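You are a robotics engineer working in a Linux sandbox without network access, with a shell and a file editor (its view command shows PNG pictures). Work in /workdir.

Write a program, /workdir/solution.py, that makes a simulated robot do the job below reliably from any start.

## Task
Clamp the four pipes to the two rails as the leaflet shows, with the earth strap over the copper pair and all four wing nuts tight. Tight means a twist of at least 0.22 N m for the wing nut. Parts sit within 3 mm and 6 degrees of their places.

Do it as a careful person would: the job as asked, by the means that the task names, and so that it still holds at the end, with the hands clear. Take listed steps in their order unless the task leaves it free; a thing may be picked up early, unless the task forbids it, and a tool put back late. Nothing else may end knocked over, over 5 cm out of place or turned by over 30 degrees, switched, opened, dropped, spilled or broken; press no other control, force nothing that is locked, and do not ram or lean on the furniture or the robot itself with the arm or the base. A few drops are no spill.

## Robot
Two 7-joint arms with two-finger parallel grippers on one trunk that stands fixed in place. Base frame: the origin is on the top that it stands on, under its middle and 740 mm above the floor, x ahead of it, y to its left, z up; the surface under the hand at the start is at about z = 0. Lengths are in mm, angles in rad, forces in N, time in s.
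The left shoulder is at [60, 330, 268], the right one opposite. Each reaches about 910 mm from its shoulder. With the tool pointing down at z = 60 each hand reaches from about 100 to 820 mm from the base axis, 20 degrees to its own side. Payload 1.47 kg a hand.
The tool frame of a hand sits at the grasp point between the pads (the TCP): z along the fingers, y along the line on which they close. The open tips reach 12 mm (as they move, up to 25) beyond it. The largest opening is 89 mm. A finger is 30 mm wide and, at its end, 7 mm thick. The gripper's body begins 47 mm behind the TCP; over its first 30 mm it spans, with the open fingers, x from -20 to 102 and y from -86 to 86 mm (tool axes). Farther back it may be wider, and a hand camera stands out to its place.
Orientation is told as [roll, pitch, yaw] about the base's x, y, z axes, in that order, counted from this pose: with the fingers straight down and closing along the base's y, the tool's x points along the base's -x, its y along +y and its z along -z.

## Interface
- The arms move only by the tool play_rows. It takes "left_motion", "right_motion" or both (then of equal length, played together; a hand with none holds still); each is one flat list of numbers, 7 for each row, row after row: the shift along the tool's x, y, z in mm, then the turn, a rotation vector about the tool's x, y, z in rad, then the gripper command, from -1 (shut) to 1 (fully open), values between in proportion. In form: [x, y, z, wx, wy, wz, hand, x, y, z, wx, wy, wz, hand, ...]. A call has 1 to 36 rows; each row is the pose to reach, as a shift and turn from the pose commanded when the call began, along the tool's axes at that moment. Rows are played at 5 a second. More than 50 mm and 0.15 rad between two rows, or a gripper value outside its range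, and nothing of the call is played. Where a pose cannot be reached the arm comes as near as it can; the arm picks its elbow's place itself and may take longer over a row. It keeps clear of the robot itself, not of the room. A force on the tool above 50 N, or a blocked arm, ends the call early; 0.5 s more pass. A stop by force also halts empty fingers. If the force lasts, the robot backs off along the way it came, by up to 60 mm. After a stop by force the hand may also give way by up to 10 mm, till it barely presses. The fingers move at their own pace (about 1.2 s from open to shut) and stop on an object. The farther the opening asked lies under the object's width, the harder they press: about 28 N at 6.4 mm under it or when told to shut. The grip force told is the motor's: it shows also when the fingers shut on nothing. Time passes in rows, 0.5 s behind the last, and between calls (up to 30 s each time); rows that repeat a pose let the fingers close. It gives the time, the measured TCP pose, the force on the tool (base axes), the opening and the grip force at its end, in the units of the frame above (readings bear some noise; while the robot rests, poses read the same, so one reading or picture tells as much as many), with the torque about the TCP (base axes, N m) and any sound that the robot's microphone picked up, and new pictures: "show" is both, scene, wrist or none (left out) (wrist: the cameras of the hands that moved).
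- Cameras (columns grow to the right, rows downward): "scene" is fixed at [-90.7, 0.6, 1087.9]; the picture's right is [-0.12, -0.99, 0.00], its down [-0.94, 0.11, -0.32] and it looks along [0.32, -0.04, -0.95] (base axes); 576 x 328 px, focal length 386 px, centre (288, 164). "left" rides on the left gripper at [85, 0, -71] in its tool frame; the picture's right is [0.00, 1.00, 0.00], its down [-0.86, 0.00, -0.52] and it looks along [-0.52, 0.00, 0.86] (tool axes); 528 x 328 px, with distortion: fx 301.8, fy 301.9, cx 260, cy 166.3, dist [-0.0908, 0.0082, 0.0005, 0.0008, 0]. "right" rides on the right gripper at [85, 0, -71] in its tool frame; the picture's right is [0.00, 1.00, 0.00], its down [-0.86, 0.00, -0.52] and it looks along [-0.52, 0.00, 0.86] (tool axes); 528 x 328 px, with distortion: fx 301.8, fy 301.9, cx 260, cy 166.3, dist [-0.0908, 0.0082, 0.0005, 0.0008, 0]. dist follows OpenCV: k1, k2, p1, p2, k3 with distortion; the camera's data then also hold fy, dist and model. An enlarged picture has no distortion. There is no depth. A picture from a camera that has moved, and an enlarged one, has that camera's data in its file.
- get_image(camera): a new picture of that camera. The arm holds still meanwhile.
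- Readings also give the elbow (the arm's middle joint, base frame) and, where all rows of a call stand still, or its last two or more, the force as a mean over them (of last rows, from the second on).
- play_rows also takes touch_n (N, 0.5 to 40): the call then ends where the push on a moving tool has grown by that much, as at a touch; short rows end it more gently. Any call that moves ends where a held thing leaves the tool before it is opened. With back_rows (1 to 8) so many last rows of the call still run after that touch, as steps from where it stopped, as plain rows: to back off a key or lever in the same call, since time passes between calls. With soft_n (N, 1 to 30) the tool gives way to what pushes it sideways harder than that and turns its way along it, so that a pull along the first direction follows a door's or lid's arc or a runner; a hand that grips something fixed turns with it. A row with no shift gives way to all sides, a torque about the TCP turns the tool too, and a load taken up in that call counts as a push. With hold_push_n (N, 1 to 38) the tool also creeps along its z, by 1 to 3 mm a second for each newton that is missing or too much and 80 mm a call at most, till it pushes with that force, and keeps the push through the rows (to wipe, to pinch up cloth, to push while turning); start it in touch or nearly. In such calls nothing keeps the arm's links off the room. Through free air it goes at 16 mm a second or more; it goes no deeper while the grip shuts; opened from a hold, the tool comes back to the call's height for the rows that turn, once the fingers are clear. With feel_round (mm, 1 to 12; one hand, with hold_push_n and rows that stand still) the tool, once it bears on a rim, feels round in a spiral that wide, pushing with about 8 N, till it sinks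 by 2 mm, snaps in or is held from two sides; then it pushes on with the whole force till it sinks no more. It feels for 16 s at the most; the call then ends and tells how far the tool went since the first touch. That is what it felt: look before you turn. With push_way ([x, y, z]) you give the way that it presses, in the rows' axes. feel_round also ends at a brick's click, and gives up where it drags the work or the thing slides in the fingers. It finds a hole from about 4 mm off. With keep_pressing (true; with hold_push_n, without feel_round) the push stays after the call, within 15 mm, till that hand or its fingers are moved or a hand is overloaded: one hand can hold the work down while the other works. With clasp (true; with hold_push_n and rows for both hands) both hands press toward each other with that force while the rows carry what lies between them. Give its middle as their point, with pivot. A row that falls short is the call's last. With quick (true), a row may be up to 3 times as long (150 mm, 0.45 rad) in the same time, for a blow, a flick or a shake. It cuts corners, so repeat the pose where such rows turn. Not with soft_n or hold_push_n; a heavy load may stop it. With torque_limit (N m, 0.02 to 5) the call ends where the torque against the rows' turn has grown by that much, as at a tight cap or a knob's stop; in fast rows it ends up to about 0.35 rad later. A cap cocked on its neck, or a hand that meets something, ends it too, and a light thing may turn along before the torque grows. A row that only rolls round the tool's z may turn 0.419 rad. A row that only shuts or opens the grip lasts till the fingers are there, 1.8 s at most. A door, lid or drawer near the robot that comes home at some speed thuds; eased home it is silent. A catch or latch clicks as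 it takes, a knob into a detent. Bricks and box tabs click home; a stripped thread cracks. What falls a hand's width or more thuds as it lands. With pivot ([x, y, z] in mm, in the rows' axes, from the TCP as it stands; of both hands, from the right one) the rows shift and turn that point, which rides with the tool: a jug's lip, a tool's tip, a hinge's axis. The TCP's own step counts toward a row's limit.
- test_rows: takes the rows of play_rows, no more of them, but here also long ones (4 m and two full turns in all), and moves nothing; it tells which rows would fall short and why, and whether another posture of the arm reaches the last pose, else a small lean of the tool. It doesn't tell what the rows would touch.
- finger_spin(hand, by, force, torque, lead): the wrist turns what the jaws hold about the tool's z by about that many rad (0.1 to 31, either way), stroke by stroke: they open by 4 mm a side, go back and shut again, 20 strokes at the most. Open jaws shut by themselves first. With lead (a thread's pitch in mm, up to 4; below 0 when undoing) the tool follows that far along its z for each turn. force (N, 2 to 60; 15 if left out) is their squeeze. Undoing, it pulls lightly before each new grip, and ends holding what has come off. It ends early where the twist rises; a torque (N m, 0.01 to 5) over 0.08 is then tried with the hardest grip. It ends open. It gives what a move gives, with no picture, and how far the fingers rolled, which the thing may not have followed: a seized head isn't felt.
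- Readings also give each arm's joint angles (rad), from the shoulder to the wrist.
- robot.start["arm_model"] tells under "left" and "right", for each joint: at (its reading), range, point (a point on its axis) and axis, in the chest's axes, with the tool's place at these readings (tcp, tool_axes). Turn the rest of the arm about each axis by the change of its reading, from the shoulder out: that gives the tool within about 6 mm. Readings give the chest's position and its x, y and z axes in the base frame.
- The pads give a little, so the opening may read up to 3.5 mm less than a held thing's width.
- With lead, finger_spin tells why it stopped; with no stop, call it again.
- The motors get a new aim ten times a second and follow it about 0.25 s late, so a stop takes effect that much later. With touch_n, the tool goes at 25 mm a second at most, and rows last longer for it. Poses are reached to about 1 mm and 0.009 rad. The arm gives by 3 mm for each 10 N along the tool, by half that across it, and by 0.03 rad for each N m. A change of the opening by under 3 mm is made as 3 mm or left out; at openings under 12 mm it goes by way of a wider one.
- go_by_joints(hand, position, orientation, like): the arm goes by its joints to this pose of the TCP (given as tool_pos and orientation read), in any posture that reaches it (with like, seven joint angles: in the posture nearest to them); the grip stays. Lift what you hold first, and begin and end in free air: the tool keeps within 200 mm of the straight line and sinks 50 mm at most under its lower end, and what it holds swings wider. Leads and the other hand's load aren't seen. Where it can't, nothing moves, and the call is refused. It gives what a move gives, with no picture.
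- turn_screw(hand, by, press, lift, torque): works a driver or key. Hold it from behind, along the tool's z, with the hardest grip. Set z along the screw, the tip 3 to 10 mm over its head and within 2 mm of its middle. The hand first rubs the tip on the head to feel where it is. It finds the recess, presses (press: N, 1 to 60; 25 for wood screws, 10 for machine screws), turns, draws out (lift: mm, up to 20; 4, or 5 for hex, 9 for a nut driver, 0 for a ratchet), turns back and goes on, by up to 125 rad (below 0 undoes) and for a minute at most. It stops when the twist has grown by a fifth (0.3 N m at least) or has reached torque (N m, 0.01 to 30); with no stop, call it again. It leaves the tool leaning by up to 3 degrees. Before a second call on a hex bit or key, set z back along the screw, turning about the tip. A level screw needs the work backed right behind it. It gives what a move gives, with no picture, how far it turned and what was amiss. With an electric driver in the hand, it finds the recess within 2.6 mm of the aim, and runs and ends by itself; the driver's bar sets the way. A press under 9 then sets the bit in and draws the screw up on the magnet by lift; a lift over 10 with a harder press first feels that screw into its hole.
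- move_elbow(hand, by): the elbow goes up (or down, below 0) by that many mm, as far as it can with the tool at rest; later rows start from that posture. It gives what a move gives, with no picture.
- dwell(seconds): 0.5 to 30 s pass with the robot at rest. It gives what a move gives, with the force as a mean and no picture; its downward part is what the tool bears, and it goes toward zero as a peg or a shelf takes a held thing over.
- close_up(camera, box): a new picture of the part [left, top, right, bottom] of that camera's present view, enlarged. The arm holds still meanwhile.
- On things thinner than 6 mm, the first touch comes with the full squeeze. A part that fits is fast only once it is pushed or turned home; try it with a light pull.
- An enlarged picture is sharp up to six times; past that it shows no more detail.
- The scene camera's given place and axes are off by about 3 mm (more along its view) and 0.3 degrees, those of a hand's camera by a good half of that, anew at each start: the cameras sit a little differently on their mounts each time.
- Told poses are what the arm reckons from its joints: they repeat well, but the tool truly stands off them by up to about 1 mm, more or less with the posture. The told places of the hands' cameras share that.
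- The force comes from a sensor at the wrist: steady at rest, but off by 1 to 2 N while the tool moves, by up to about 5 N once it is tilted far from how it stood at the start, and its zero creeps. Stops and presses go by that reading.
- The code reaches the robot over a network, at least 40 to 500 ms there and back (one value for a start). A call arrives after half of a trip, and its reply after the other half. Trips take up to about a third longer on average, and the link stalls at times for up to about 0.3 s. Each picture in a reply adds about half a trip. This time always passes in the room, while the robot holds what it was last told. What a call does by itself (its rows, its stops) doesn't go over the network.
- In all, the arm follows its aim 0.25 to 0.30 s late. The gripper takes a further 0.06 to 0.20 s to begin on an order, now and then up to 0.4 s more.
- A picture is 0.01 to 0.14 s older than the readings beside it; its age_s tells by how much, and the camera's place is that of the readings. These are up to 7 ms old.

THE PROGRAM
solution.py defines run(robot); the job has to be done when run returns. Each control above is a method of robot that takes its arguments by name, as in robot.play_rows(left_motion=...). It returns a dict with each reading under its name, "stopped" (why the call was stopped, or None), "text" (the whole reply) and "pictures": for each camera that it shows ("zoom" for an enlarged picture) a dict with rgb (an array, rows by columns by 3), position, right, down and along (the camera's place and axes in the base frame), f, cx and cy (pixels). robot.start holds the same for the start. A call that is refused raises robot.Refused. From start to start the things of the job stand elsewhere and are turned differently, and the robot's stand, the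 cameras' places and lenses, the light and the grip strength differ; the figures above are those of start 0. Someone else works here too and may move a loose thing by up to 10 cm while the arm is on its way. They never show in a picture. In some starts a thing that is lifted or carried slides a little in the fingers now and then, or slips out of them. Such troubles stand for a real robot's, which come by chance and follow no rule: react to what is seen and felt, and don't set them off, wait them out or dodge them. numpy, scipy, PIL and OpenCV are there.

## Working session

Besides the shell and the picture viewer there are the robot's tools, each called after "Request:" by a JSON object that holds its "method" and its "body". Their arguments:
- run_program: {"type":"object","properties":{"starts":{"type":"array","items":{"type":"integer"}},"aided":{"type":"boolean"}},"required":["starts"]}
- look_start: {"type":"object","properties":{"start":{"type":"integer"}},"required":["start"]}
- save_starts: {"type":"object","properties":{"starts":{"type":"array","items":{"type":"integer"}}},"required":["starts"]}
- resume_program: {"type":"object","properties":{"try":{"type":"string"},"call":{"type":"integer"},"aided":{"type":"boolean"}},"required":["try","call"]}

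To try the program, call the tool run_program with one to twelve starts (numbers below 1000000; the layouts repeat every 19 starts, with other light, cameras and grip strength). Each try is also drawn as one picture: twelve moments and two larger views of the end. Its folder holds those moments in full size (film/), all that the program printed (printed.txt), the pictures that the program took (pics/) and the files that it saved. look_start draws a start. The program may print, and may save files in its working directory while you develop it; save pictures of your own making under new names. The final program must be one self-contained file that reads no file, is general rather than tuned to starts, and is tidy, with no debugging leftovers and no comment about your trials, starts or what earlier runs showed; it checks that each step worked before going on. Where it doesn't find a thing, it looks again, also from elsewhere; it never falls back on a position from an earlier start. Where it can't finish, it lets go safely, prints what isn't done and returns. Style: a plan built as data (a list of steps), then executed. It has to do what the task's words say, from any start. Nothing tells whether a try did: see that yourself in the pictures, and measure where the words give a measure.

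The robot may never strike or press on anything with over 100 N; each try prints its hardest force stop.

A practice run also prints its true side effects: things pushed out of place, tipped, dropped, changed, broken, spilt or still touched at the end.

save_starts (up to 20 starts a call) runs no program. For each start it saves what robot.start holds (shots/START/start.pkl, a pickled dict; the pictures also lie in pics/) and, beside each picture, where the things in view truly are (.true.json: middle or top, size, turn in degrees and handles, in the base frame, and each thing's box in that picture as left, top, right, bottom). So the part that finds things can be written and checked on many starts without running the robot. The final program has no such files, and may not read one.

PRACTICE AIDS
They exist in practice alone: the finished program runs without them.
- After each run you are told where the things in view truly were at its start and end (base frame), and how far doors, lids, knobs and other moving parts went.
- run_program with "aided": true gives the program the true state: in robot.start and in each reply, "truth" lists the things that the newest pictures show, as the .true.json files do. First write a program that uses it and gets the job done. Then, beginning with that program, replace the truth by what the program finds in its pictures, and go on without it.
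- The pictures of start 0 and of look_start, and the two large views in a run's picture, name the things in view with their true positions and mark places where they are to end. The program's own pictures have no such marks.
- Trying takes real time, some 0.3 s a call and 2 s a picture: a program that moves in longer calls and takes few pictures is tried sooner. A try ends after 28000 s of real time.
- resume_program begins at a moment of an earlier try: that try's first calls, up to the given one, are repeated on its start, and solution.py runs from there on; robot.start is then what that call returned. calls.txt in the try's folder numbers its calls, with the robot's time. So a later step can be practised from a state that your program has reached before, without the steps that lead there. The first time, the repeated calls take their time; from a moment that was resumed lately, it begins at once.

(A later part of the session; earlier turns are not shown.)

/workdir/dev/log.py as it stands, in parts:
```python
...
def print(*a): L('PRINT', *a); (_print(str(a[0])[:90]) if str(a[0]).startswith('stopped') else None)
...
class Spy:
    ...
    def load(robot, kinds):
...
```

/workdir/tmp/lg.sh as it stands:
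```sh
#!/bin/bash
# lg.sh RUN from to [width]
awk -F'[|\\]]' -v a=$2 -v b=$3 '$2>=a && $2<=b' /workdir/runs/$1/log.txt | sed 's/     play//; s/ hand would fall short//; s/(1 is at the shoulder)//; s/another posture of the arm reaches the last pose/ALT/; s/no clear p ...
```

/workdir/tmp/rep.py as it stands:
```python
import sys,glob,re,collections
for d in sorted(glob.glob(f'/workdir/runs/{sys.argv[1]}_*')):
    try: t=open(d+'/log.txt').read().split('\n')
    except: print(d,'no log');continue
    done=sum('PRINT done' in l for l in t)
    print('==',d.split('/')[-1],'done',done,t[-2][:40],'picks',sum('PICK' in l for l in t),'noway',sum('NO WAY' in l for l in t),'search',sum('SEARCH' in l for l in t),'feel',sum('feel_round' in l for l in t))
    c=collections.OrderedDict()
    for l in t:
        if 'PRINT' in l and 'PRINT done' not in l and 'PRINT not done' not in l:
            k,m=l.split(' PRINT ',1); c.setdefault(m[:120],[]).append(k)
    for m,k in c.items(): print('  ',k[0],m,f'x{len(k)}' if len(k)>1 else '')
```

Request:
{"method": "run_program", "body": {"starts": [1,5,11,12,13,14,16,18], "aided": true}}

```text
start 1: the program ran to its end; ended at 647 s after 479 calls; force stops 0; side effects: none; picture: runs/049_start1/film.png
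truly, at the start (base frame, mm): small clamp saddle middle [116.0, 172.0, 11.0], turned 14.0 degrees; small clamp top middle [116.0, 45.0, 11.0], turned 92.0 degrees; hot copper pipe middle [340.0, 403.0, 17.0], turned -90.0 degrees; small clamp saddle middle [86.0, -111.0, 11.0], turned 77.0 degrees; small clamp top middle [469.0, -119.0, 11.0], turned 47.0 degrees; cold copper pipe middle [340.0, 453.0, 17.0], turned -90.0 degrees; large clamp saddle middle [383.0, -41.0, 14.0], turned 112.0 degrees; large clamp top middle [564.0, -143.0, 13.0], turned -96.0 degrees; waste pipe middle [340.0, 508.0, 22.0], turned -90.0 degrees; large clamp saddle middle [452.0, -278.0, 14.0], turned 135.0 degrees; large clamp top middle [253.0, -107.0, 13.0], turned 117.0 degrees; waste pipe middle [340.0, 569.0, 22.0], turned -90.0 degrees; earth strap middle [143.0, 450.0, 10.0], turned 166.0 degrees; wing nut middle [139.0, 249.0, 7.0], turned -74.0 degrees; leaflet middle [633.0, 221.0, 133.0], turned -80.0 degrees
truly, at the end (base frame, mm): small clamp saddle middle [275.0, 253.0, 32.0], turned 90.0 degrees; small clamp top middle [115.0, 43.0, 11.0], turned 91.0 degrees; hot copper pipe middle [340.0, 274.0, 43.0], turned -90.0 degrees; small clamp saddle middle [405.0, 253.0, 32.0], turned 90.0 degrees; small clamp top middle [383.0, 213.0, 58.0], turned 92.0 degrees; cold copper pipe middle [339.0, 232.0, 43.0], turned -90.0 degrees; large clamp saddle middle [275.0, 133.0, 35.0], turned 90.0 degrees; large clamp top middle [339.0, 184.0, 63.0], turned -90.0 degrees; waste pipe middle [340.0, 159.0, 48.0], turned -90.0 degrees; large clamp saddle middle [405.0, 133.0, 35.0], turned -90.0 degrees; large clamp top middle [242.0, -117.0, 13.0], turned 106.0 degrees;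 waste pipe middle [340.0, 107.0, 48.0], turned -90.0 degrees; earth strap middle [339.0, 356.0, 10.0], turned -169.0 degrees; wing nut middle [160.0, 306.0, 7.0], turned -8.0 degrees; wing nut middle [139.0, 249.0, 7.0], turned -74.0 degrees; connector channel middle [170.0, -785.0, 12.0], turned -92.0 degrees
end 646.4 479

start 5: the program ran to its end; ended at 983 s after 727 calls; force stops 0; side effects: none; picture: runs/049_start5/film.png
truly, at the start (base frame, mm): small clamp saddle middle [94.0, 88.0, 11.0], turned 179.0 degrees; small clamp top middle [143.0, -33.0, 11.0], turned -49.0 degrees; hot copper pipe middle [340.0, 303.0, 17.0], turned -90.0 degrees; small clamp saddle middle [238.0, -129.0, 11.0], turned -36.0 degrees; small clamp top middle [614.0, -203.0, 11.0], turned -65.0 degrees; cold copper pipe middle [340.0, 353.0, 17.0], turned -90.0 degrees; large clamp saddle middle [103.0, -153.0, 14.0], turned -60.0 degrees; large clamp top middle [380.0, -107.0, 13.0], turned 170.0 degrees; waste pipe middle [340.0, 408.0, 22.0], turned -90.0 degrees; large clamp saddle middle [251.0, -381.0, 14.0], turned -97.0 degrees; large clamp top middle [407.0, -324.0, 13.0], turned 108.0 degrees; waste pipe middle [340.0, 469.0, 22.0], turned -90.0 degrees; earth strap middle [150.0, 248.0, 10.0], turned -4.0 degrees; wing nut middle [35.0, 176.0, 7.0], turned -54.0 degrees; wing nut middle [135.0, 175.0, 7.0], turned 30.0 degrees; wing nut middle [447.0, 4.0, 7.0], turned -2.0 degrees
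truly, at the end (base frame, mm): small clamp top middle [276.0, 153.0, 54.0], turned -90.0 degrees; hot copper pipe middle [339.0, 174.0, 43.0], turned -90.0 degrees; small clamp saddle middle [275.0, 153.0, 32.0], turned 90.0 degrees; small clamp top middle [406.0, 153.0, 54.0], turned 90.0 degrees; cold copper pipe middle [339.0, 132.0, 43.0], turned -90.0 degrees; large clamp saddle middle [276.0, 33.0, 35.0], turned -90.0 degrees; large clamp top middle [276.0, 33.0, 61.0], turned 91.0 degrees; waste pipe middle [339.0, 60.0, 48.0], turned -89.0 degrees; large clamp saddle middle [405.0, 35.0, 35.0], turned 91.0 degrees; large clamp top middle [406.0, 35.0, 61.0], turned -90.0 degrees; waste pipe middle [340.0, 8.0, 48.0], turned -89.0 degrees; earth strap middle [340.0, 153.0, 74.0], turned 180.0 degrees; wing nut middle [235.0, 393.0, 6.0], turned 46.0 degrees; wing nut middle [277.0, 131.0, 75.0], turned -180.0 degrees; wing nut middle [319.0, -117.0, 11.0], turned 70.0 degrees; connector channel middle [170.0, -885.0, 12.0], turned -92.0 degrees
end 983.2 727

start 11: the program ran to its end; ended at 358 s after 217 calls; force stops 0; side effects: none; picture: runs/049_start11/film.png
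truly, at the start (base frame, mm): small clamp top middle [216.0, -286.0, 11.0], turned 44.0 degrees; hot copper pipe middle [340.0, 403.0, 17.0], turned -90.0 degrees; small clamp saddle middle [308.0, 5.0, 11.0], turned -33.0 degrees; small clamp top middle [413.0, -72.0, 11.0], turned -53.0 degrees; cold copper pipe middle [340.0, 453.0, 17.0], turned -90.0 degrees; large clamp saddle middle [120.0, -75.0, 14.0], turned 45.0 degrees; large clamp top middle [378.0, -174.0, 13.0], turned -41.0 degrees; waste pipe middle [340.0, 508.0, 22.0], turned -90.0 degrees; large clamp saddle middle [219.0, -116.0, 14.0], turned -62.0 degrees; large clamp top middle [495.0, -96.0, 13.0], turned -104.0 degrees; waste pipe middle [340.0, 569.0, 22.0], turned -90.0 degrees; earth strap middle [201.0, 350.0, 10.0], turned 86.0 degrees; wing nut middle [170.0, 492.0, 7.0], turned 36.0 degrees; wing nut middle [467.0, 338.0, 7.0], turned 95.0 degrees; wing nut middle [479.0, 108.0, 7.0], turned 112.0 degrees; wing nut middle [143.0, 127.0, 7.0], turned 95.0 degrees
truly, at the end (base frame, mm): 
end 357.6 217

start 12: the program ran to its end; ended at 570 s after 351 calls; force stops 0; side effects: none; picture: runs/049_start12/film.png
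truly, at the start (base frame, mm): small clamp saddle middle [440.0, -332.0, 11.0], turned -50.0 degrees; small clamp top middle [299.0, -592.0, 11.0], turned -13.0 degrees; hot copper pipe middle [340.0, 103.0, 17.0], turned -90.0 degrees; small clamp saddle middle [318.0, -321.0, 11.0], turned -72.0 degrees; small clamp top middle [465.0, -187.0, 11.0], turned 104.0 degrees; cold copper pipe middle [340.0, 153.0, 17.0], turned -90.0 degrees; large clamp saddle middle [253.0, -359.0, 14.0], turned -89.0 degrees; large clamp top middle [115.0, -436.0, 13.0], turned 31.0 degrees; waste pipe middle [340.0, 208.0, 22.0], turned -90.0 degrees; large clamp saddle middle [254.0, -457.0, 14.0], turned -26.0 degrees; large clamp top middle [565.0, -404.0, 13.0], turned 79.0 degrees; waste pipe middle [340.0, 269.0, 22.0], turned -90.0 degrees; earth strap middle [82.0, 180.0, 10.0], turned -18.0 degrees; wing nut middle [85.0, -118.0, 7.0], turned 1.0 degrees; leaflet middle [608.0, -18.0, 133.0], turned -92.0 degrees; lock bolt middle [212.0, -814.0, 32.0], turned -90.0 degrees
truly, at the end (base frame, mm): small clamp saddle middle [275.0, -47.0, 32.0], turned 90.0 degrees; small clamp top middle [299.0, -592.0, 11.0], turned -13.0 degrees; hot copper pipe middle [322.0, -68.0, 43.0], turned -90.0 degrees; small clamp saddle middle [405.0, -47.0, 32.0], turned 90.0 degrees; small clamp top middle [470.0, -186.0, 11.0], turned 107.0 degrees; cold copper pipe middle [320.0, -149.0, 36.0], turned -87.0 degrees; large clamp saddle middle [442.0, -200.0, 26.0], turned 96.0 degrees; large clamp top middle [115.0, -436.0, 13.0], turned 31.0 degrees; waste pipe middle [334.0, -101.0, 41.0], turned 90.0 degrees; large clamp saddle middle [316.0, -168.0, 18.0], turned 93.0 degrees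; large clamp top middle [565.0, -404.0, 13.0], turned 79.0 degrees; waste pipe middle [360.0, -129.0, 55.0], turned 96.0 degrees; earth strap middle [82.0, 180.0, 10.0], turned -18.0 degrees; wing nut middle [181.0, -35.0, 7.0], turned -173.0 degrees; wing nut middle [173.0, -302.0, 7.0], turned 44.0 degrees; wing nut middle [118.0, -64.0, 7.0], turned -2.0 degrees
end 569.4 351

start 13: the program ran to its end; ended at 1016 s after 733 calls; force stops 0; side effects: none; picture: runs/049_start13/film.png
truly, at the start (base frame, mm): small clamp saddle middle [54.0, 153.0, 11.0], turned 65.0 degrees; small clamp top middle [142.0, -212.0, 11.0], turned 126.0 degrees; hot copper pipe middle [340.0, 403.0, 17.0], turned -90.0 degrees; small clamp saddle middle [181.0, 208.0, 11.0], turned -59.0 degrees; small clamp top middle [400.0, -53.0, 11.0], turned 59.0 degrees; cold copper pipe middle [340.0, 453.0, 17.0], turned -90.0 degrees; large clamp saddle middle [239.0, 40.0, 14.0], turned 137.0 degrees; large clamp top middle [472.0, -258.0, 13.0], turned 116.0 degrees; waste pipe middle [340.0, 508.0, 22.0], turned -90.0 degrees; large clamp saddle middle [69.0, -106.0, 14.0], turned 92.0 degrees; large clamp top middle [359.0, -183.0, 13.0], turned -52.0 degrees; waste pipe middle [340.0, 569.0, 22.0], turned -90.0 degrees; earth strap middle [168.0, 447.0, 10.0], turned -112.0 degrees; wing nut middle [464.0, 316.0, 7.0], turned -40.0 degrees; wing nut middle [297.0, -71.0, 7.0], turned 72.0 degrees; wing nut middle [459.0, 33.0, 7.0], turned 141.0 degrees
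truly, at the end (base frame, mm): small clamp top middle [404.0, 252.0, 54.0], turned 90.0 degrees; hot copper pipe middle [340.0, 273.0, 43.0], turned -90.0 degrees; small clamp top middle [274.0, 252.0, 54.0], turned 90.0 degrees; cold copper pipe middle [339.0, 231.0, 43.0], turned -90.0 degrees; large clamp top middle [404.0, 134.0, 61.0], turned -90.0 degrees; waste pipe middle [340.0, 160.0, 48.0], turned -90.0 degrees; large clamp top middle [275.0, 134.0, 61.0], turned 90.0 degrees; waste pipe middle [341.0, 108.0, 48.0], turned -90.0 degrees; earth strap middle [341.0, 253.0, 74.0], turned -180.0 degrees; wing nut middle [306.0, 233.0, 64.0], turned 18.0 degrees; leaflet middle [617.0, 252.0, 133.0], turned -87.0 degrees; cone spring middle [275.0, 850.0, 12.0], turned -170.0 degrees; collar nut middle [345.0, 880.0, 7.0], turned 107.0 degrees; collar nut middle [345.0, 940.0, 7.0], turned 90.0 degrees; collar nut middle [345.0, 820.0, 7.0], turned 124.0 degrees; collar nut middle [405.0, 910.0, 7.0], turned 141.0 degrees
end 1015.9 733

start 14: the program ran to its end; ended at 606 s after 348 calls; force stops 0; side effects: none; picture: runs/049_start14/film.png
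truly, at the start (base frame, mm): small clamp saddle middle [204.0, -448.0, 11.0], turned 99.0 degrees; small clamp top middle [46.0, -604.0, 11.0], turned 65.0 degrees; hot copper pipe middle [340.0, 3.0, 17.0], turned -90.0 degrees; small clamp saddle middle [377.0, -429.0, 11.0], turned -3.0 degrees; small clamp top middle [477.0, -558.0, 11.0], turned 96.0 degrees; cold copper pipe middle [340.0, 53.0, 17.0], turned -90.0 degrees; large clamp saddle middle [186.0, -558.0, 14.0], turned -50.0 degrees; large clamp top middle [368.0, -510.0, 13.0], turned -53.0 degrees; waste pipe middle [340.0, 108.0, 22.0], turned -90.0 degrees; large clamp saddle middle [250.0, -690.0, 14.0], turned -144.0 degrees; large clamp top middle [424.0, -658.0, 13.0], turned -39.0 degrees; waste pipe middle [340.0, 169.0, 22.0], turned -90.0 degrees; wing nut middle [110.0, -179.0, 7.0], turned -23.0 degrees; wing nut middle [200.0, -38.0, 7.0], turned -27.0 degrees; wing nut middle [454.0, -160.0, 7.0], turned -31.0 degrees; wing nut middle [470.0, -383.0, 7.0], turned 149.0 degrees
truly, at the end (base frame, mm): small clamp saddle middle [405.0, -147.0, 32.0], turned -90.0 degrees; small clamp top middle [46.0, -604.0, 11.0], turned 65.0 degrees; hot copper pipe middle [360.0, -5.0, 17.0], turned -113.0 degrees; small clamp saddle middle [275.0, -147.0, 32.0], turned 90.0 degrees; small clamp top middle [477.0, -558.0, 11.0], turned 96.0 degrees; cold copper pipe middle [340.0, -168.0, 43.0], turned -90.0 degrees; large clamp saddle middle [312.0, -725.0, 14.0], turned -150.0 degrees; large clamp top middle [368.0, -510.0, 13.0], turned -53.0 degrees; waste pipe middle [337.0, -244.0, 41.0], turned 90.0 degrees; large clamp saddle middle [135.0, -222.0, 14.0], turned -101.0 degrees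; large clamp top middle [424.0, -658.0, 13.0], turned -39.0 degrees; waste pipe middle [342.0, -203.0, 41.0], turned -90.0 degrees; earth strap middle [13.0, -132.0, 10.0], turned -57.0 degrees; wing nut middle [108.0, -179.0, 7.0], turned -24.0 degrees; wing nut middle [201.0, -38.0, 7.0], turned -27.0 degrees; wing nut middle [454.0, -160.0, 7.0], turned -31.0 degrees
end 605.5 348

start 16: the program crashed; ended at 423 s after 346 calls; force stops 0; side effects: pc nut2 is still touched; picture: runs/049_start16/film.png
truly, at the start (base frame, mm): small clamp saddle middle [183.0, -528.0, 11.0], turned -35.0 degrees; small clamp top middle [528.0, -652.0, 11.0], turned -107.0 degrees; hot copper pipe middle [340.0, -97.0, 17.0], turned -90.0 degrees; small clamp saddle middle [351.0, -621.0, 11.0], turned -119.0 degrees; small clamp top middle [342.0, -523.0, 11.0], turned 72.0 degrees; cold copper pipe middle [340.0, -47.0, 17.0], turned -90.0 degrees; large clamp saddle middle [65.0, -689.0, 14.0], turned 171.0 degrees; large clamp top middle [321.0, -733.0, 13.0], turned -143.0 degrees; waste pipe middle [340.0, 8.0, 22.0], turned -90.0 degrees; large clamp saddle middle [53.0, -540.0, 14.0], turned -118.0 degrees; large clamp top middle [466.0, -543.0, 13.0], turned -81.0 degrees; waste pipe middle [340.0, 69.0, 22.0], turned -90.0 degrees; wing nut middle [105.0, -444.0, 7.0], turned 9.0 degrees; wing nut middle [480.0, -283.0, 7.0], turned -156.0 degrees; wing nut middle [483.0, -377.0, 7.0], turned -50.0 degrees; lock bolt middle [212.0, -1014.0, 32.0], turned -90.0 degrees
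truly, at the end (base frame, mm): small clamp saddle middle [405.0, -248.0, 32.0], turned 90.0 degrees; small clamp top middle [528.0, -652.0, 11.0], turned -107.0 degrees; hot copper pipe middle [340.0, -97.0, 17.0], turned -90.0 degrees; small clamp saddle middle [274.0, -247.0, 32.0], turned -90.0 degrees; small clamp top middle [342.0, -523.0, 11.0], turned 72.0 degrees; cold copper pipe middle [340.0, -47.0, 17.0], turned -90.0 degrees; large clamp saddle middle [274.0, -367.0, 35.0], turned 90.0 degrees; large clamp top middle [321.0, -733.0, 13.0], turned -143.0 degrees; waste pipe middle [340.0, 8.0, 22.0], turned -90.0 degrees; large clamp saddle middle [405.0, -365.0, 35.0], turned 90.0 degrees; large clamp top middle [466.0, -543.0, 13.0], turned -81.0 degrees; waste pipe middle [340.0, 69.0, 22.0], turned -90.0 degrees; earth strap middle [161.0, -142.0, 10.0], turned 117.0 degrees; wing nut middle [105.0, -444.0, 7.0], turned 9.0 degrees; wing nut middle [273.0, -614.0, 11.0], turned 120.0 degrees; wing nut middle [263.0, -339.0, 133.0], turned 70.0 degrees
end 423.4 346
Traceback (most recent call last):
  File "solution.py", line 2332, in run
    try: _run(Spy(robot))
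         ~~~~^^^^^^^^^^^^
  File "solution.py", line 2381, in _run
    for step in plan[:first]: carry_out(place,step); print('done:',step.name)
                              ~~~~~~~~~^^^^^^^^^^^^
  File "solution.py", line 2256, in f
    r = g(*a, **k)
  File "solution.py", line 2191, in carry_out
    if not any(place.seat_poses(user, step, plain_hold(step.kind)) for user in place.arms):
           ~~~^^^^^^^^^^^^^^^^^^^^^^^^^^^^^^^^^^^^^^^^^^^^^^^^^^^^^^^^^^^^^^^^^^^^^^^^^^^^
  File "solution.py", line 2191, in <genexpr>
    if not any(place.seat_poses(user, step, plain_hold(step.kind)) for user in place.arms):
                                            ~~~~~~~~~~^^^^^^^^^^^
  File "solution.py", line 1320, in plain_hold
    grip = GRIPS[kind][0]
           ~~~~~^^^^^^
KeyError: None

start 18: the program ran to its end; ended at 849 s after 525 calls; force stops 0; side effects: none; picture: runs/049_start18/film.png
truly, at the start (base frame, mm): small clamp saddle middle [80.0, -181.0, 11.0], turned -139.0 degrees; small clamp top middle [367.0, -466.0, 11.0], turned 119.0 degrees; hot copper pipe middle [340.0, 3.0, 17.0], turned -90.0 degrees; small clamp saddle middle [212.0, -173.0, 11.0], turned 66.0 degrees; small clamp top middle [484.0, -654.0, 11.0], turned -87.0 degrees; cold copper pipe middle [340.0, 53.0, 17.0], turned -90.0 degrees; large clamp saddle middle [274.0, -531.0, 14.0], turned 104.0 degrees; large clamp top middle [522.0, -549.0, 13.0], turned 97.0 degrees; waste pipe middle [340.0, 108.0, 22.0], turned -90.0 degrees; large clamp saddle middle [226.0, -406.0, 14.0], turned -45.0 degrees; large clamp top middle [366.0, -603.0, 13.0], turned 153.0 degrees; waste pipe middle [340.0, 169.0, 22.0], turned -90.0 degrees; earth strap middle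 [74.0, 149.0, 10.0], turned 106.0 degrees; wing nut middle [194.0, -90.0, 7.0], turned -22.0 degrees; wing nut middle [267.0, -44.0, 7.0], turned 169.0 degrees; wing nut middle [36.0, -464.0, 7.0], turned 143.0 degrees
truly, at the end (base frame, mm): small clamp saddle middle [275.0, -147.0, 32.0], turned 90.0 degrees; small clamp top middle [446.0, -198.0, 26.0], turned -174.0 degrees; hot copper pipe middle [341.0, -126.0, 43.0], turned -90.0 degrees; small clamp saddle middle [405.0, -147.0, 32.0], turned -90.0 degrees; small clamp top middle [269.0, -212.0, 65.0], turned -90.0 degrees; cold copper pipe middle [341.0, -168.0, 43.0], turned -90.0 degrees; large clamp saddle middle [275.0, -267.0, 35.0], turned -90.0 degrees; large clamp top middle [349.0, -206.0, 50.0], turned -116.0 degrees; waste pipe middle [340.0, -241.0, 48.0], turned -90.0 degrees; large clamp saddle middle [405.0, -267.0, 35.0], turned -90.0 degrees; large clamp top middle [308.0, -209.0, 75.0], turned -99.0 degrees; waste pipe middle [339.0, -293.0, 48.0], turned -90.0 degrees; earth strap middle [334.0, -166.0, 85.0], turned 177.0 degrees; wing nut middle [519.0, 99.0, 11.0], turned 1.0 degrees; wing nut middle [36.0, -464.0, 7.0], turned 143.0 degrees; wing nut middle [118.0, -446.0, 7.0], turned -132.0 degrees
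end 848.3 525
```

```bash
cd /workdir && python3 tmp/rep.py 049 | cut -c1-170; python3 -c "
import cv2,numpy as np,glob
fs=sorted(glob.glob('runs/049_start*/d?.jpg')); print(len(fs))
for k in range(0,len(fs),15):
    ims=[]
    for f in fs[k:k+15]:
        im=cv2.imread(f); w=im.shape[1]//3; im=cv2.resize(im[:,w:],(660,190),interpolation=cv2.INTER_AREA); cv2.putText(im,f[9:-4],(335,16),0,0.5,(0,255,255),1); ims.append(im)
    while len(ims)%3: ims.append(ims[0]*0)
    cv2.imwrite(f'tmp/b{k//15}.png',np.vstack([np.hstack(ims[i:i+3]) for i in range(0,len(ims),3)]))"
```

```text
== 049_start1 done 9 [646|479] END cpu 53.750916582 picks 15 noway 0 search 1 feel 0
   [94|60] stage 9 
   [193|140] large saddle on the near rail: the fingers shut on 0 mm instead of 30 mm 
   [225|171] large saddle on the far rail: the large saddle isn't where it was seen 
   [418|325] trouble the small top slipped out of the fingers 
   [471|361] dropped small top [376.5 205.1  35. ] 
   [491|375] trouble the large top slipped out of the fingers 
   [550|412] dropped large top [359.6 192.4  35. ] 
   [646|479] dropped earth strap [327.4 342.   35. ] 
== 049_start11 done 0 [358|217] END cpu 23.497983442 picks 4 noway 0 search 0 feel 0
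   [102|61] stage 0 
   [165|100] dropped small saddle [440.2 224.1  35. ] 
   [234|143] dropped small saddle [506.2 133.5  35. ] 
   [302|182] dropped large saddle [488.4 128.5  35. ] 
   [358|217] dropped large saddle [536.3 280.6  35. ] 
== 049_start12 done 2 [569|351] END cpu 31.319995529 picks 9 noway 0 search 1 feel 0
   [101|59] stage 2 
   [132|75] small saddle on the near rail: the fingers shut on 0 mm instead of 30 mm 
   [171|107] small saddle on the far rail: the small saddle isn't where it was seen 
   [258|169] dropped large saddle [ 315.8 -146.8   35. ] 
   [334|216] dropped large saddle [ 248.5 -348.1   35. ] 
   [389|248] dropped hot pipe [332.4 100.3  35. ] 
   [451|282] dropped cold pipe [ 344.9 -159.5   35. ] 
   [510|316] dropped waste pipe [ 328.8 -104.    35. ] 
   [569|351] dropped waste pipe [ 349.7 -125.8   35. ] 
== 049_start13 done 14 [1016|733] END cpu 86.229397255 picks 22 noway 1 search 3 feel 0
   [98|60] stage 14 
   [242|178] large saddle on the far rail: the large saddle can't be pushed that way 
   [772|577] dropped wing nut [335.5 239.1  35. ] 
   [824|607] dropped wing nut [273.  481.2  35. ] 
   [916|668] dropped wing nut [289.3 -74.3  35. ] 
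   [1016|733] dropped wing nut [467.3 -94.   35. ] 
== 049_start14 done 2 [606|348] END cpu 39.300677202 picks 10 noway 0 search 1 feel 0
   [116|59] stage 2 
   [194|111] small saddle on the far rail: the fingers shut on 0 mm instead of 30 mm 
   [208|118] small saddle on the far rail: the small saddle isn't where it was seen 
   [318|187] dropped large saddle [ 262.2 -241.2   35. ] 
   [371|220] trouble the large saddle slipped out of the fingers 
   [424|251] dropped hot pipe [ 329.8 -134.9   35. ] 
   [481|282] dropped cold pipe [ 336.8 -142.5   35. ] 
   [542|315] dropped waste pipe [ 345.9 -256.5   35. ] 
   [606|348] dropped waste pipe [ 328.7 -215.9   35. ] 
== 049_start16 done 4 [423|346] END cpu 47.212806218 picks 8 noway 29 search 0 feel 1
   [94|58] stage 9 
   [213|155] large saddle on the near rail: the large saddle doesn't sit right 
   [423|346] room beside the plate: there is no room to put the wing nut down 
== 049_start18 done 9 [848|525] END cpu 45.305653216 picks 16 noway 0 search 1 feel 0
   [107|58] stage 9 
   [154|95] small saddle on the far rail: the fingers shut on 0 mm instead of 30 mm 
   [158|98] small saddle on the far rail: the small saddle isn't where it was seen 
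   [624|395] dropped small top [ 273.8 -215.1   35. ] 
   [678|427] dropped small top [ 348.5 -465.9   35. ] 
   [729|457] dropped large top [ 327.5 -217.4   35. ] 
   [786|490] dropped large top [ 329.9 -218.4   35. ] 
   [848|525] dropped earth strap [ 338.8 -166.1   35. ] 
== 049_start5 done 14 [983|727] END cpu 78.182266608 picks 21 noway 0 search 1 feel 3
   [91|59] stage 14 
   [324|228] room beside the plate: the fingers shut on 16 mm instead of 21 mm 
   [765|582] dropped wing nut [295.7 135.4  35. ] 
   [846|639] trouble the wing nut slipped out of the fingers x2
   [978|725] trouble the fingers met something on the way to the wing nut 
28
```

View /workdir/tmp/b0.png

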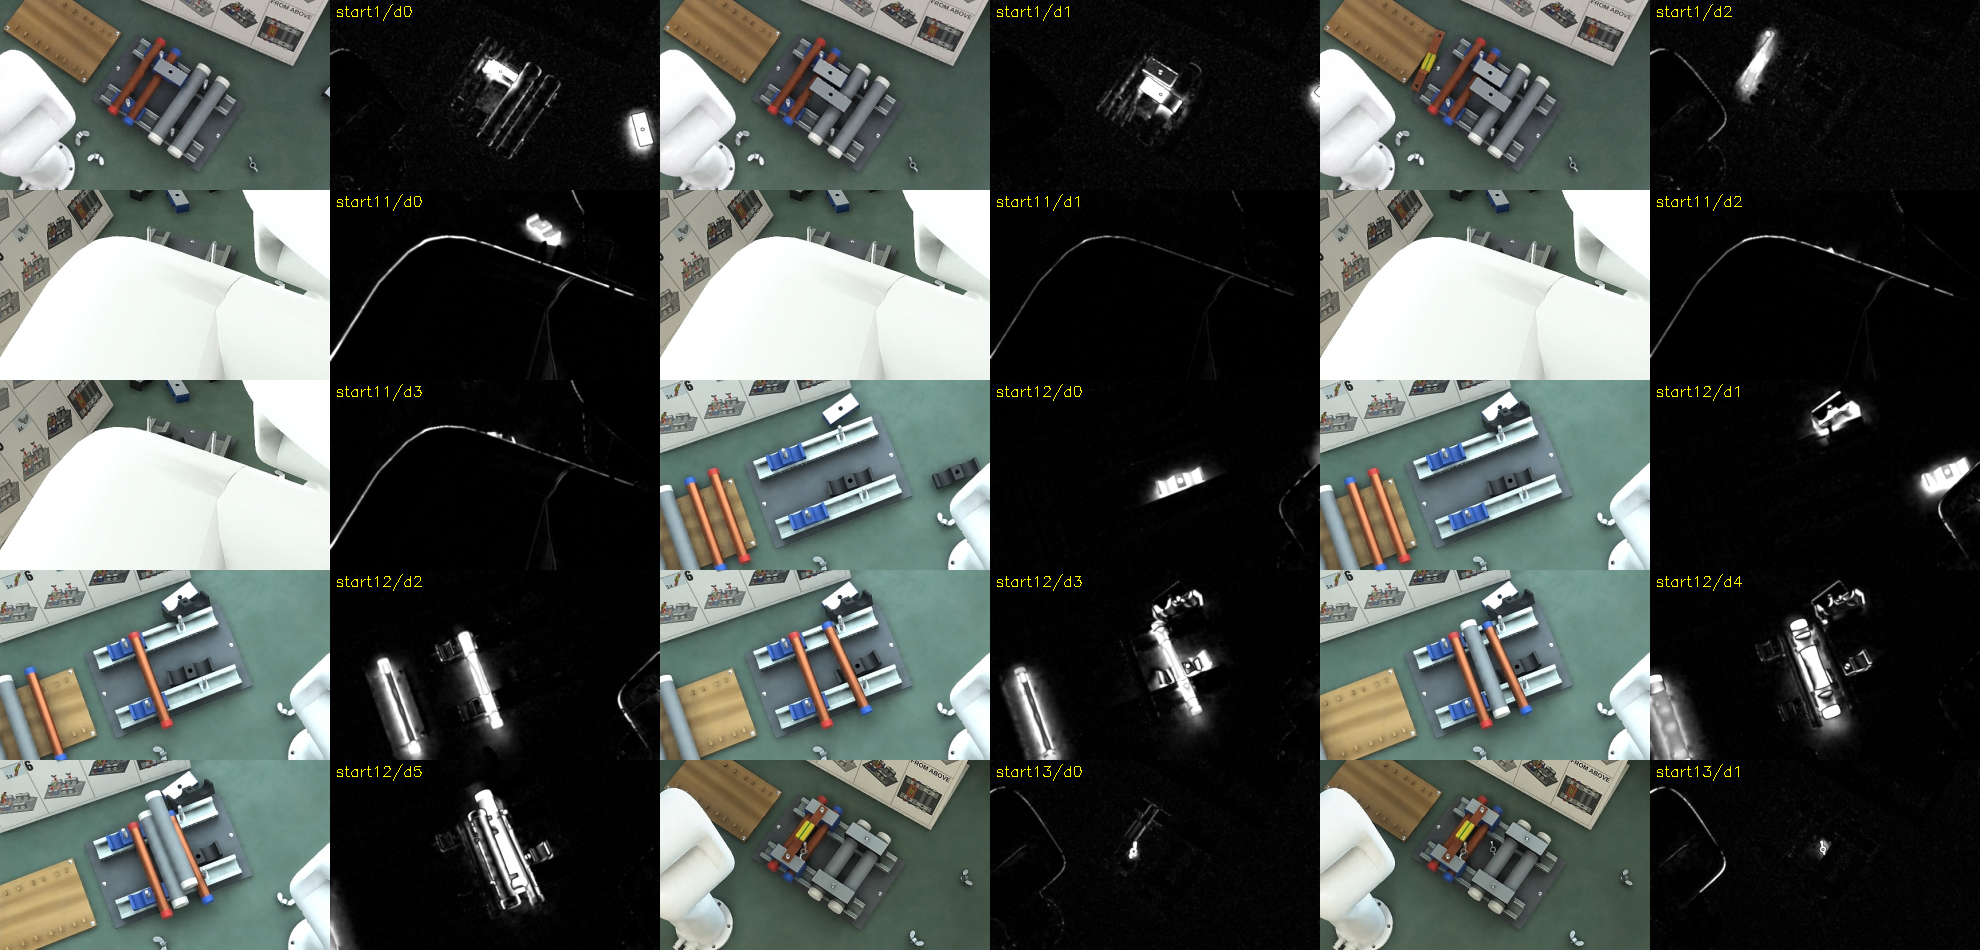

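View /workdir/tmp/b1.png

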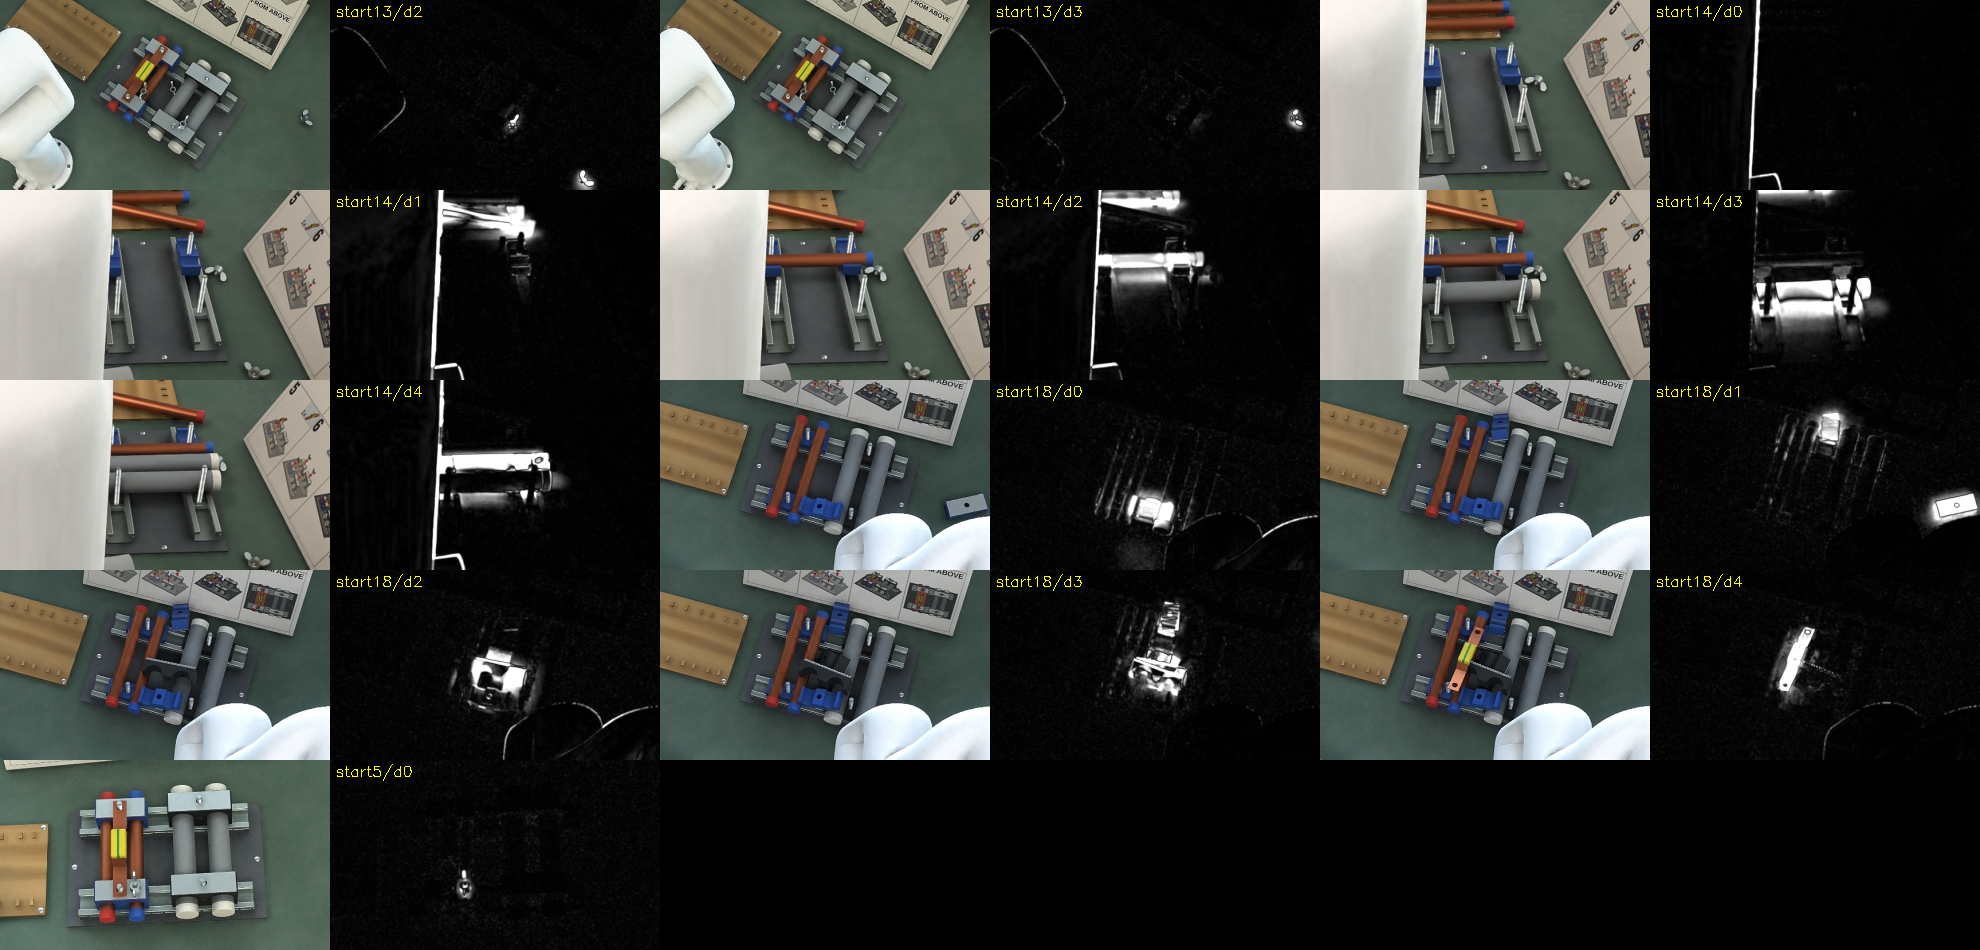

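```bash
cd /workdir && python3 -c "
import cv2,numpy as np,pickle
ims=[]
for s,i in ((13,0),(13,1),(5,0),(12,0),(18,0),(18,2),(1,1)):
    r=pickle.load(open(f'runs/049_start{s}/data.pkl','rb'))[i]
    row=[cv2.resize(v['pic']['rgb'][:,:,:3],(462,287))[:,:,::-1] for v in r['views']]
    while len(row)<4: row.append(row[0]*0)
    ims.append(np.hstack(row))
cv2.imwrite('tmp/a.png',np.vstack(ims))"; tmp/lg.sh 049_start16 195 262 210 | head -30
```

```text
[254|195]    test right: row 1 (row 1: joint 4, 7 at its end ; short by 229.0 mm and 1.501 rad; ALT)
[259|200]   stud [-0.9  0.9  0. ] 0.55
[260|203]   stud [-0.2  0.5  0. ] 0.65
[260|204]   load [-0.1 -0.1  0.1  0.1  0.1 -0. ] borne 0.93 w29.9 true [ 0.2 -0.3 -1.3] y90.0 t0
[268|206] r {'touch_n': 4} [ 405.2 -362.    56.4] F [-0.3 -0.2  0.5] Tz 0.01 w 29.9 q7 -1.312 ['st 19: touch']
[268|206]   lowered over 0.7 (from 72.7) [ 0.5 -0.2]
[268|206]   seated 0.7 [-0.3 -0.2  0.5]
[272|211]   confirm [ 1.   0.7 -0.5  0.  -0.3 -0. ] 0.95 true [-0.5 -0.7 -1.6] y90.0 t0
[272|211] PRINT done: large saddle on the far rail
[281|215] inspect wing nut [ 482.5 -377.4    6.9] moved [ 2.  -1.4  0.1] q0.86 up-0.18 true [-0.5 -0.4 -0.1] y-50.0 t100
[283|217] PICK wing nut right w 39 [ 475.7 -383.    24.7] b-140 l0 cost 6.7 relay
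[285|218] r {'touch_n': 4} [ 475.4 -383.4   25. ] F [-0.4 -0.5 -0.1] Tz 0.01 w 47.5 q7 2.321 
[289|221]   load [ 0.  -0.6 -0.8 -1.   0.2  0.1] borne 0.94 w38.7 true [-0.1  0.1 -0.6] y-50.0 t100
[306|231] r {'touch_n': 3} [ 388.8 -616.6   28.6] F [1.2 0.7 1.2] Tz 0.03 w 38.7 q7 -2.787 ['st 15: touch']
[309|233] SET DOWN [ 400.4 -609.8   10.6]
[322|242] inspect wing nut [ 479.7 -282.7    6.8] moved [ 1.6 -0.8  0. ] q0.82 up-0.19 true [-0.3  0.3 -0.2] y-156.0 t100
[324|244] PICK wing nut right w 39 [ 476.1 -274.7   24.7] b114 l0 cost 6.4 relay
[326|245] r {'touch_n': 4} [ 476.  -274.9   25.1] F [-0.3 -0.7  0. ] Tz 0.01 w 47.5 q7 -1.859 
[330|248]   load [ 0.  -0.4 -0.4 -0.9  0.1  0.1] borne 0.96 w38.7 true [-0.3 -0.9 -0.6] y-155.0 t100
[342|255] r {'touch_n': 3} [ 268.  -617.4   28.6] F [1.2 0.2 1.9] Tz 0.05 w 38.7 q7 -2.871 ['st 14: touch']
[344|257] SET DOWN [ 280.  -610.4   10.6]
```

View /workdir/tmp/a.png

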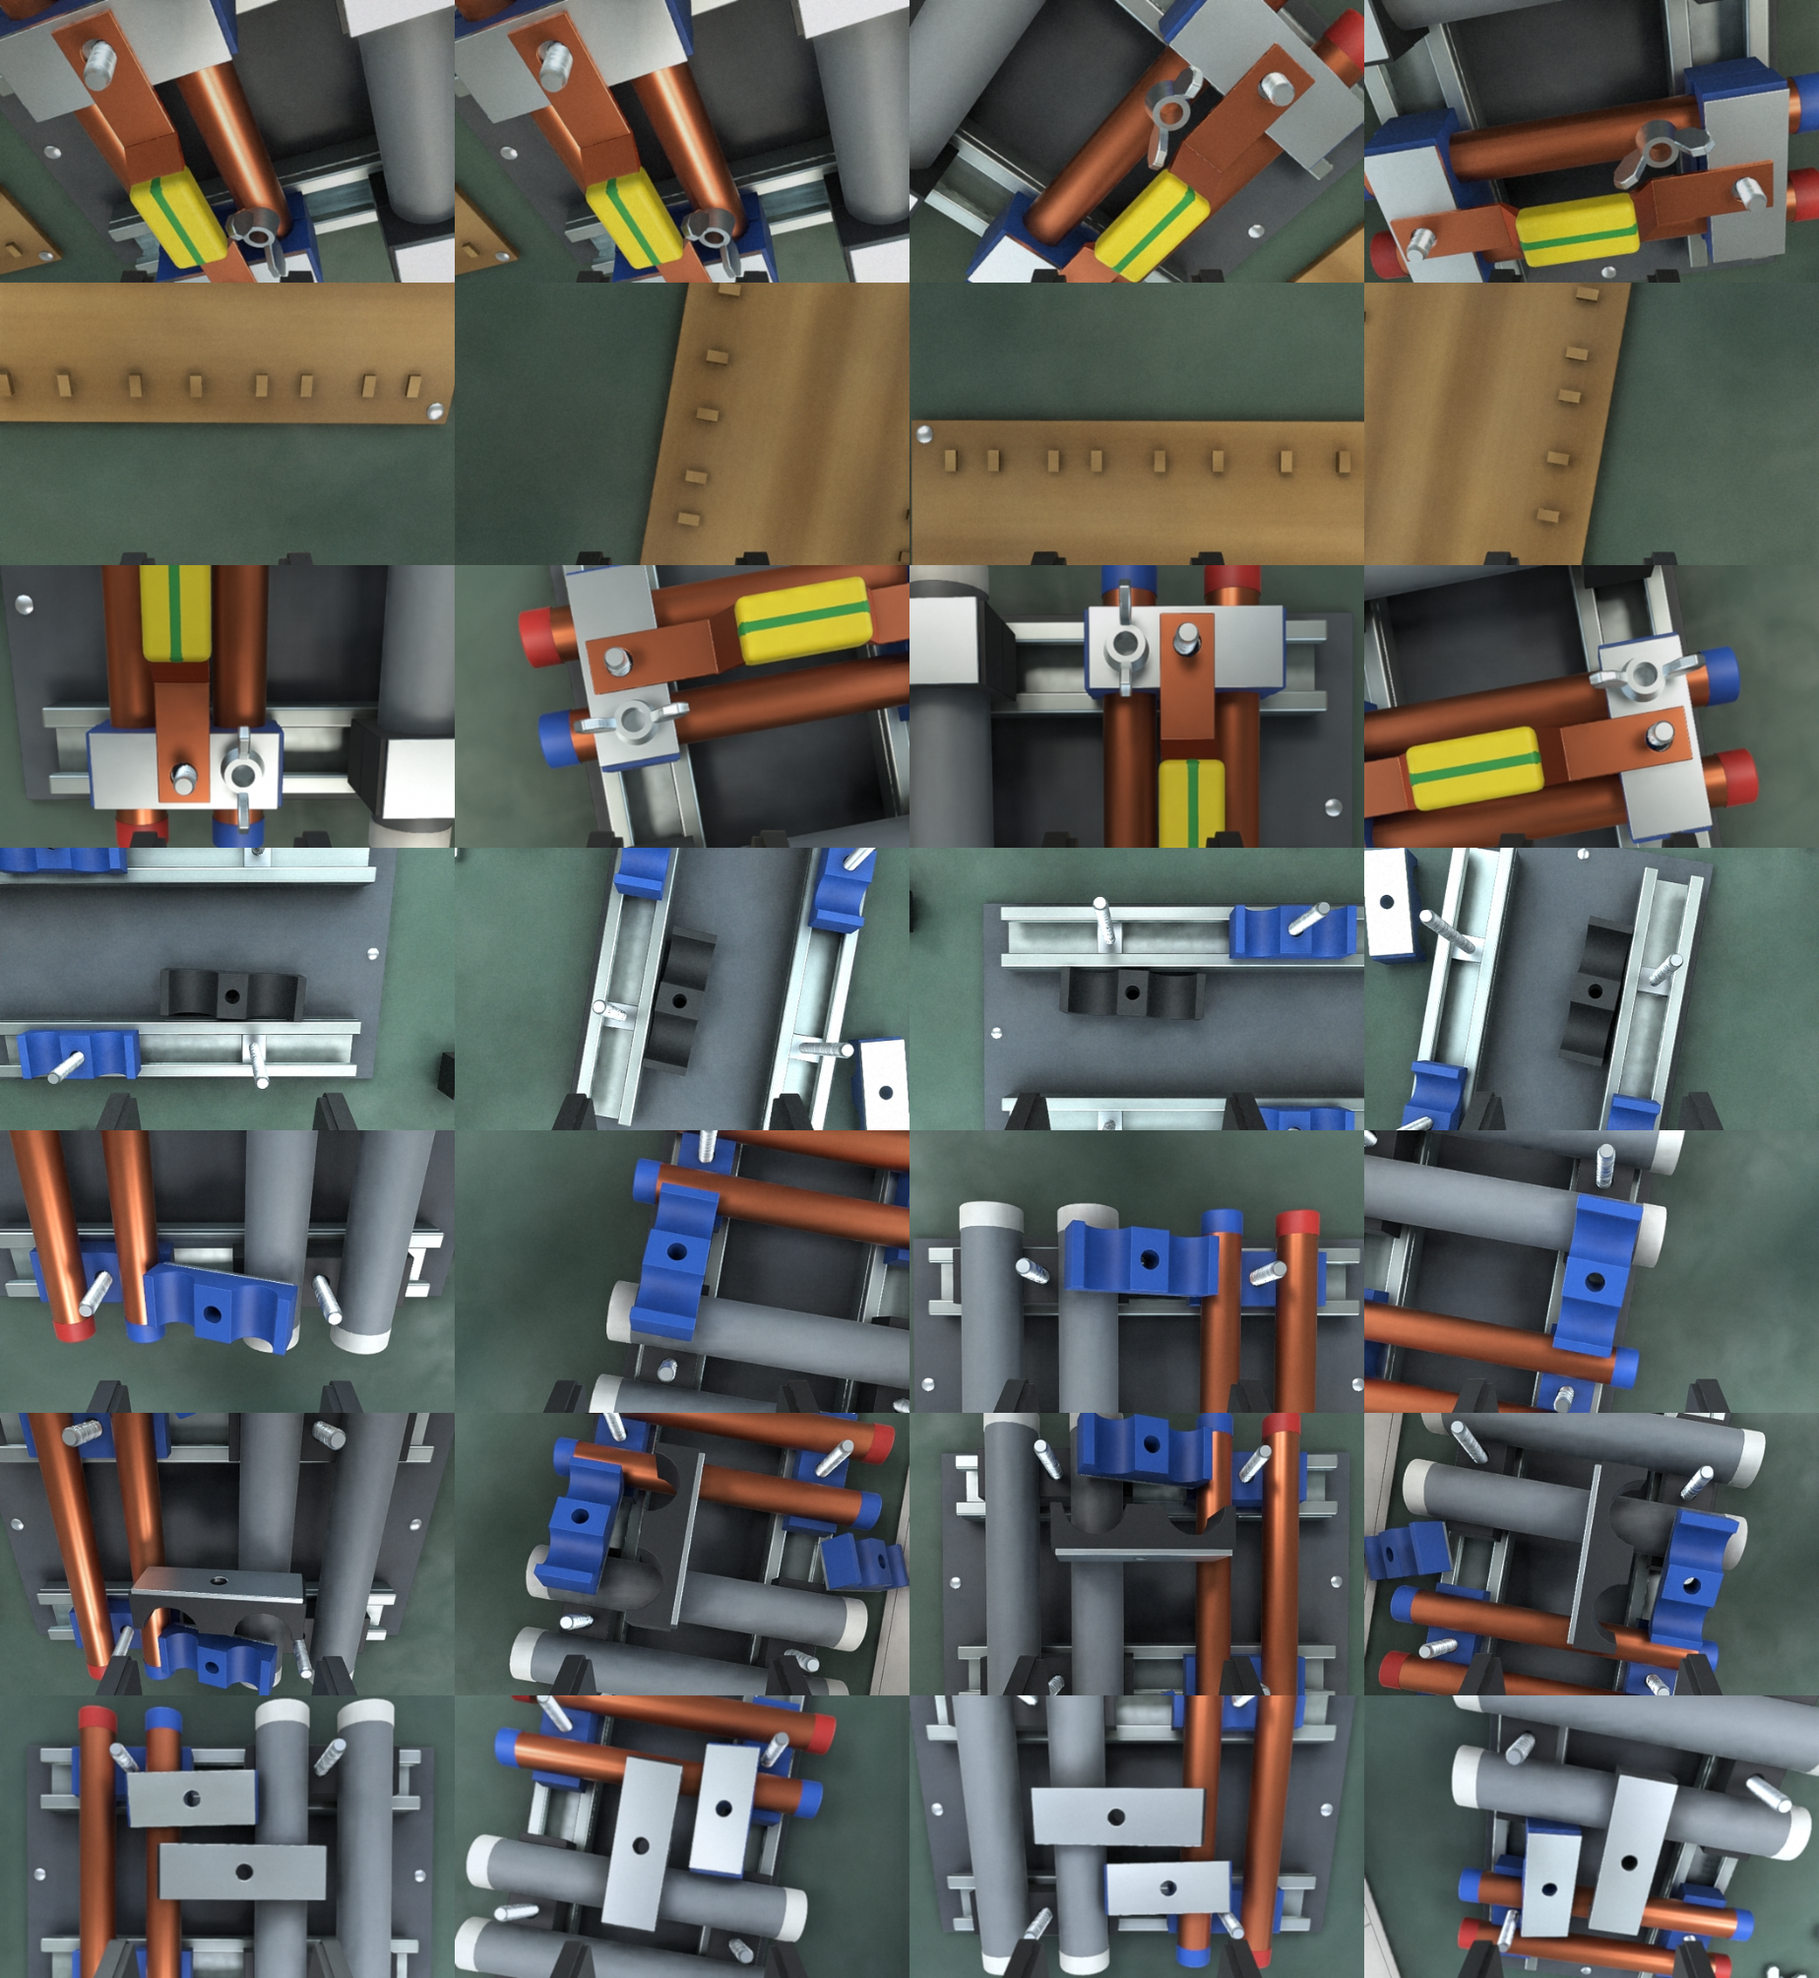

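```bash
cd /workdir && tmp/lg.sh 049_start16 258 300 230 | head -24; tmp/lg.sh 049_start16 140 160 200 | head -12;  tmp/lg.sh 049_start13 165 182 200 | head
```

```text
[193|141]   stud [ 0. -1.  0.] 0.44
[194|144]   stud [-0.8 -1.2  0. ] 0.48
[194|145]   load [ 0.  -0.1  0.  -0.1 -0.  -0.1] borne 0.97 w29.9 true [-0.4  0.1 -0.9] y90.0 t0
[198|147] r {'touch_n': 4} [ 274.7 -389.5  119.3] F [-0.2 -0.2  1.2] Tz 0.02 w 29.9 q7 0.836 ['st 4: touch']
[198|147]   lowered over 64.2 (from 72.7) [0.4 0.1]
[199|148] r {'touch_n': 6} [ 274.9 -389.6  119.3] F [ 0.1 -0.4  0.9] Tz 0.03 w 29.9 q7 0.836 ['st 2: touch']
[199|149]   load [ 0.1  0.  -0.  -0.  -0.1 -0.1] borne 0.97 w29.9 true [-0.5  0.4 -0.7] y90.0 t0
[209|150] r {'hold_push_n': 6, 'feel_round': 4} [ 274.6 -386.1   56. ] F [ 1.2 -0.4  0.8] Tz 0.05 w 29.9 q7 0.738 ['the right tool went since the first touch: [-0.6, 3.8, -63.2]', 'st 3: it sank and b
[209|150]   seated 0.9 [ 1.2 -0.4  0.8]
[213|155] PRINT large saddle on the near rail: the large saddle doesn't sit right
[216|159] inspect large saddle [ 273.7 -364.2   32.8] moved [-0.2  0.4 -0.1] q0.65 up1.00 true [-0.3  0.8 -2.2] y90.0 t0
[226|167]   confirm [ 0.1  0.5 -0.4  0.1 -0.2  0. ] 0.92 true [ 0.6  1.7 -1.9] y90.0 t0
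[226|167] PRINT done: large saddle on the near rail
[231|171] inspect large saddle [239.8  40.5  12.7] moved [-1.3 -1.7 -0.8] q0.75 up1.00 true [ 0.8  0.5 -1.3] y137.0 t0
[234|173] PUSH large saddle left [239.8  40.5  12.7] [306.1  24.9  28.3] b-103 l0 by [-82.7  19.4   0. ] cost 10.3
[237|174] l {'touch_n': 3} [305.8  25.1  28.3] F [ 0.3 -0.2 -0.3] Tz 0.01 w 0.0 q7 -0.913 ['st 8: touch']
[240|176] SEARCH large saddle [239.6  40.5  12.7]
[242|178] found [239.  40.] q0.94 u1.0
[242|178] PRINT large saddle on the far rail: the large saddle can't be pushed that way
[248|182] inspect large saddle [239.8  40.6  12.7] moved [ 0.9  0.9 -0.7] q0.74 up1.00 true [ 0.8  0.6 -1.3] y137.0 t0
```

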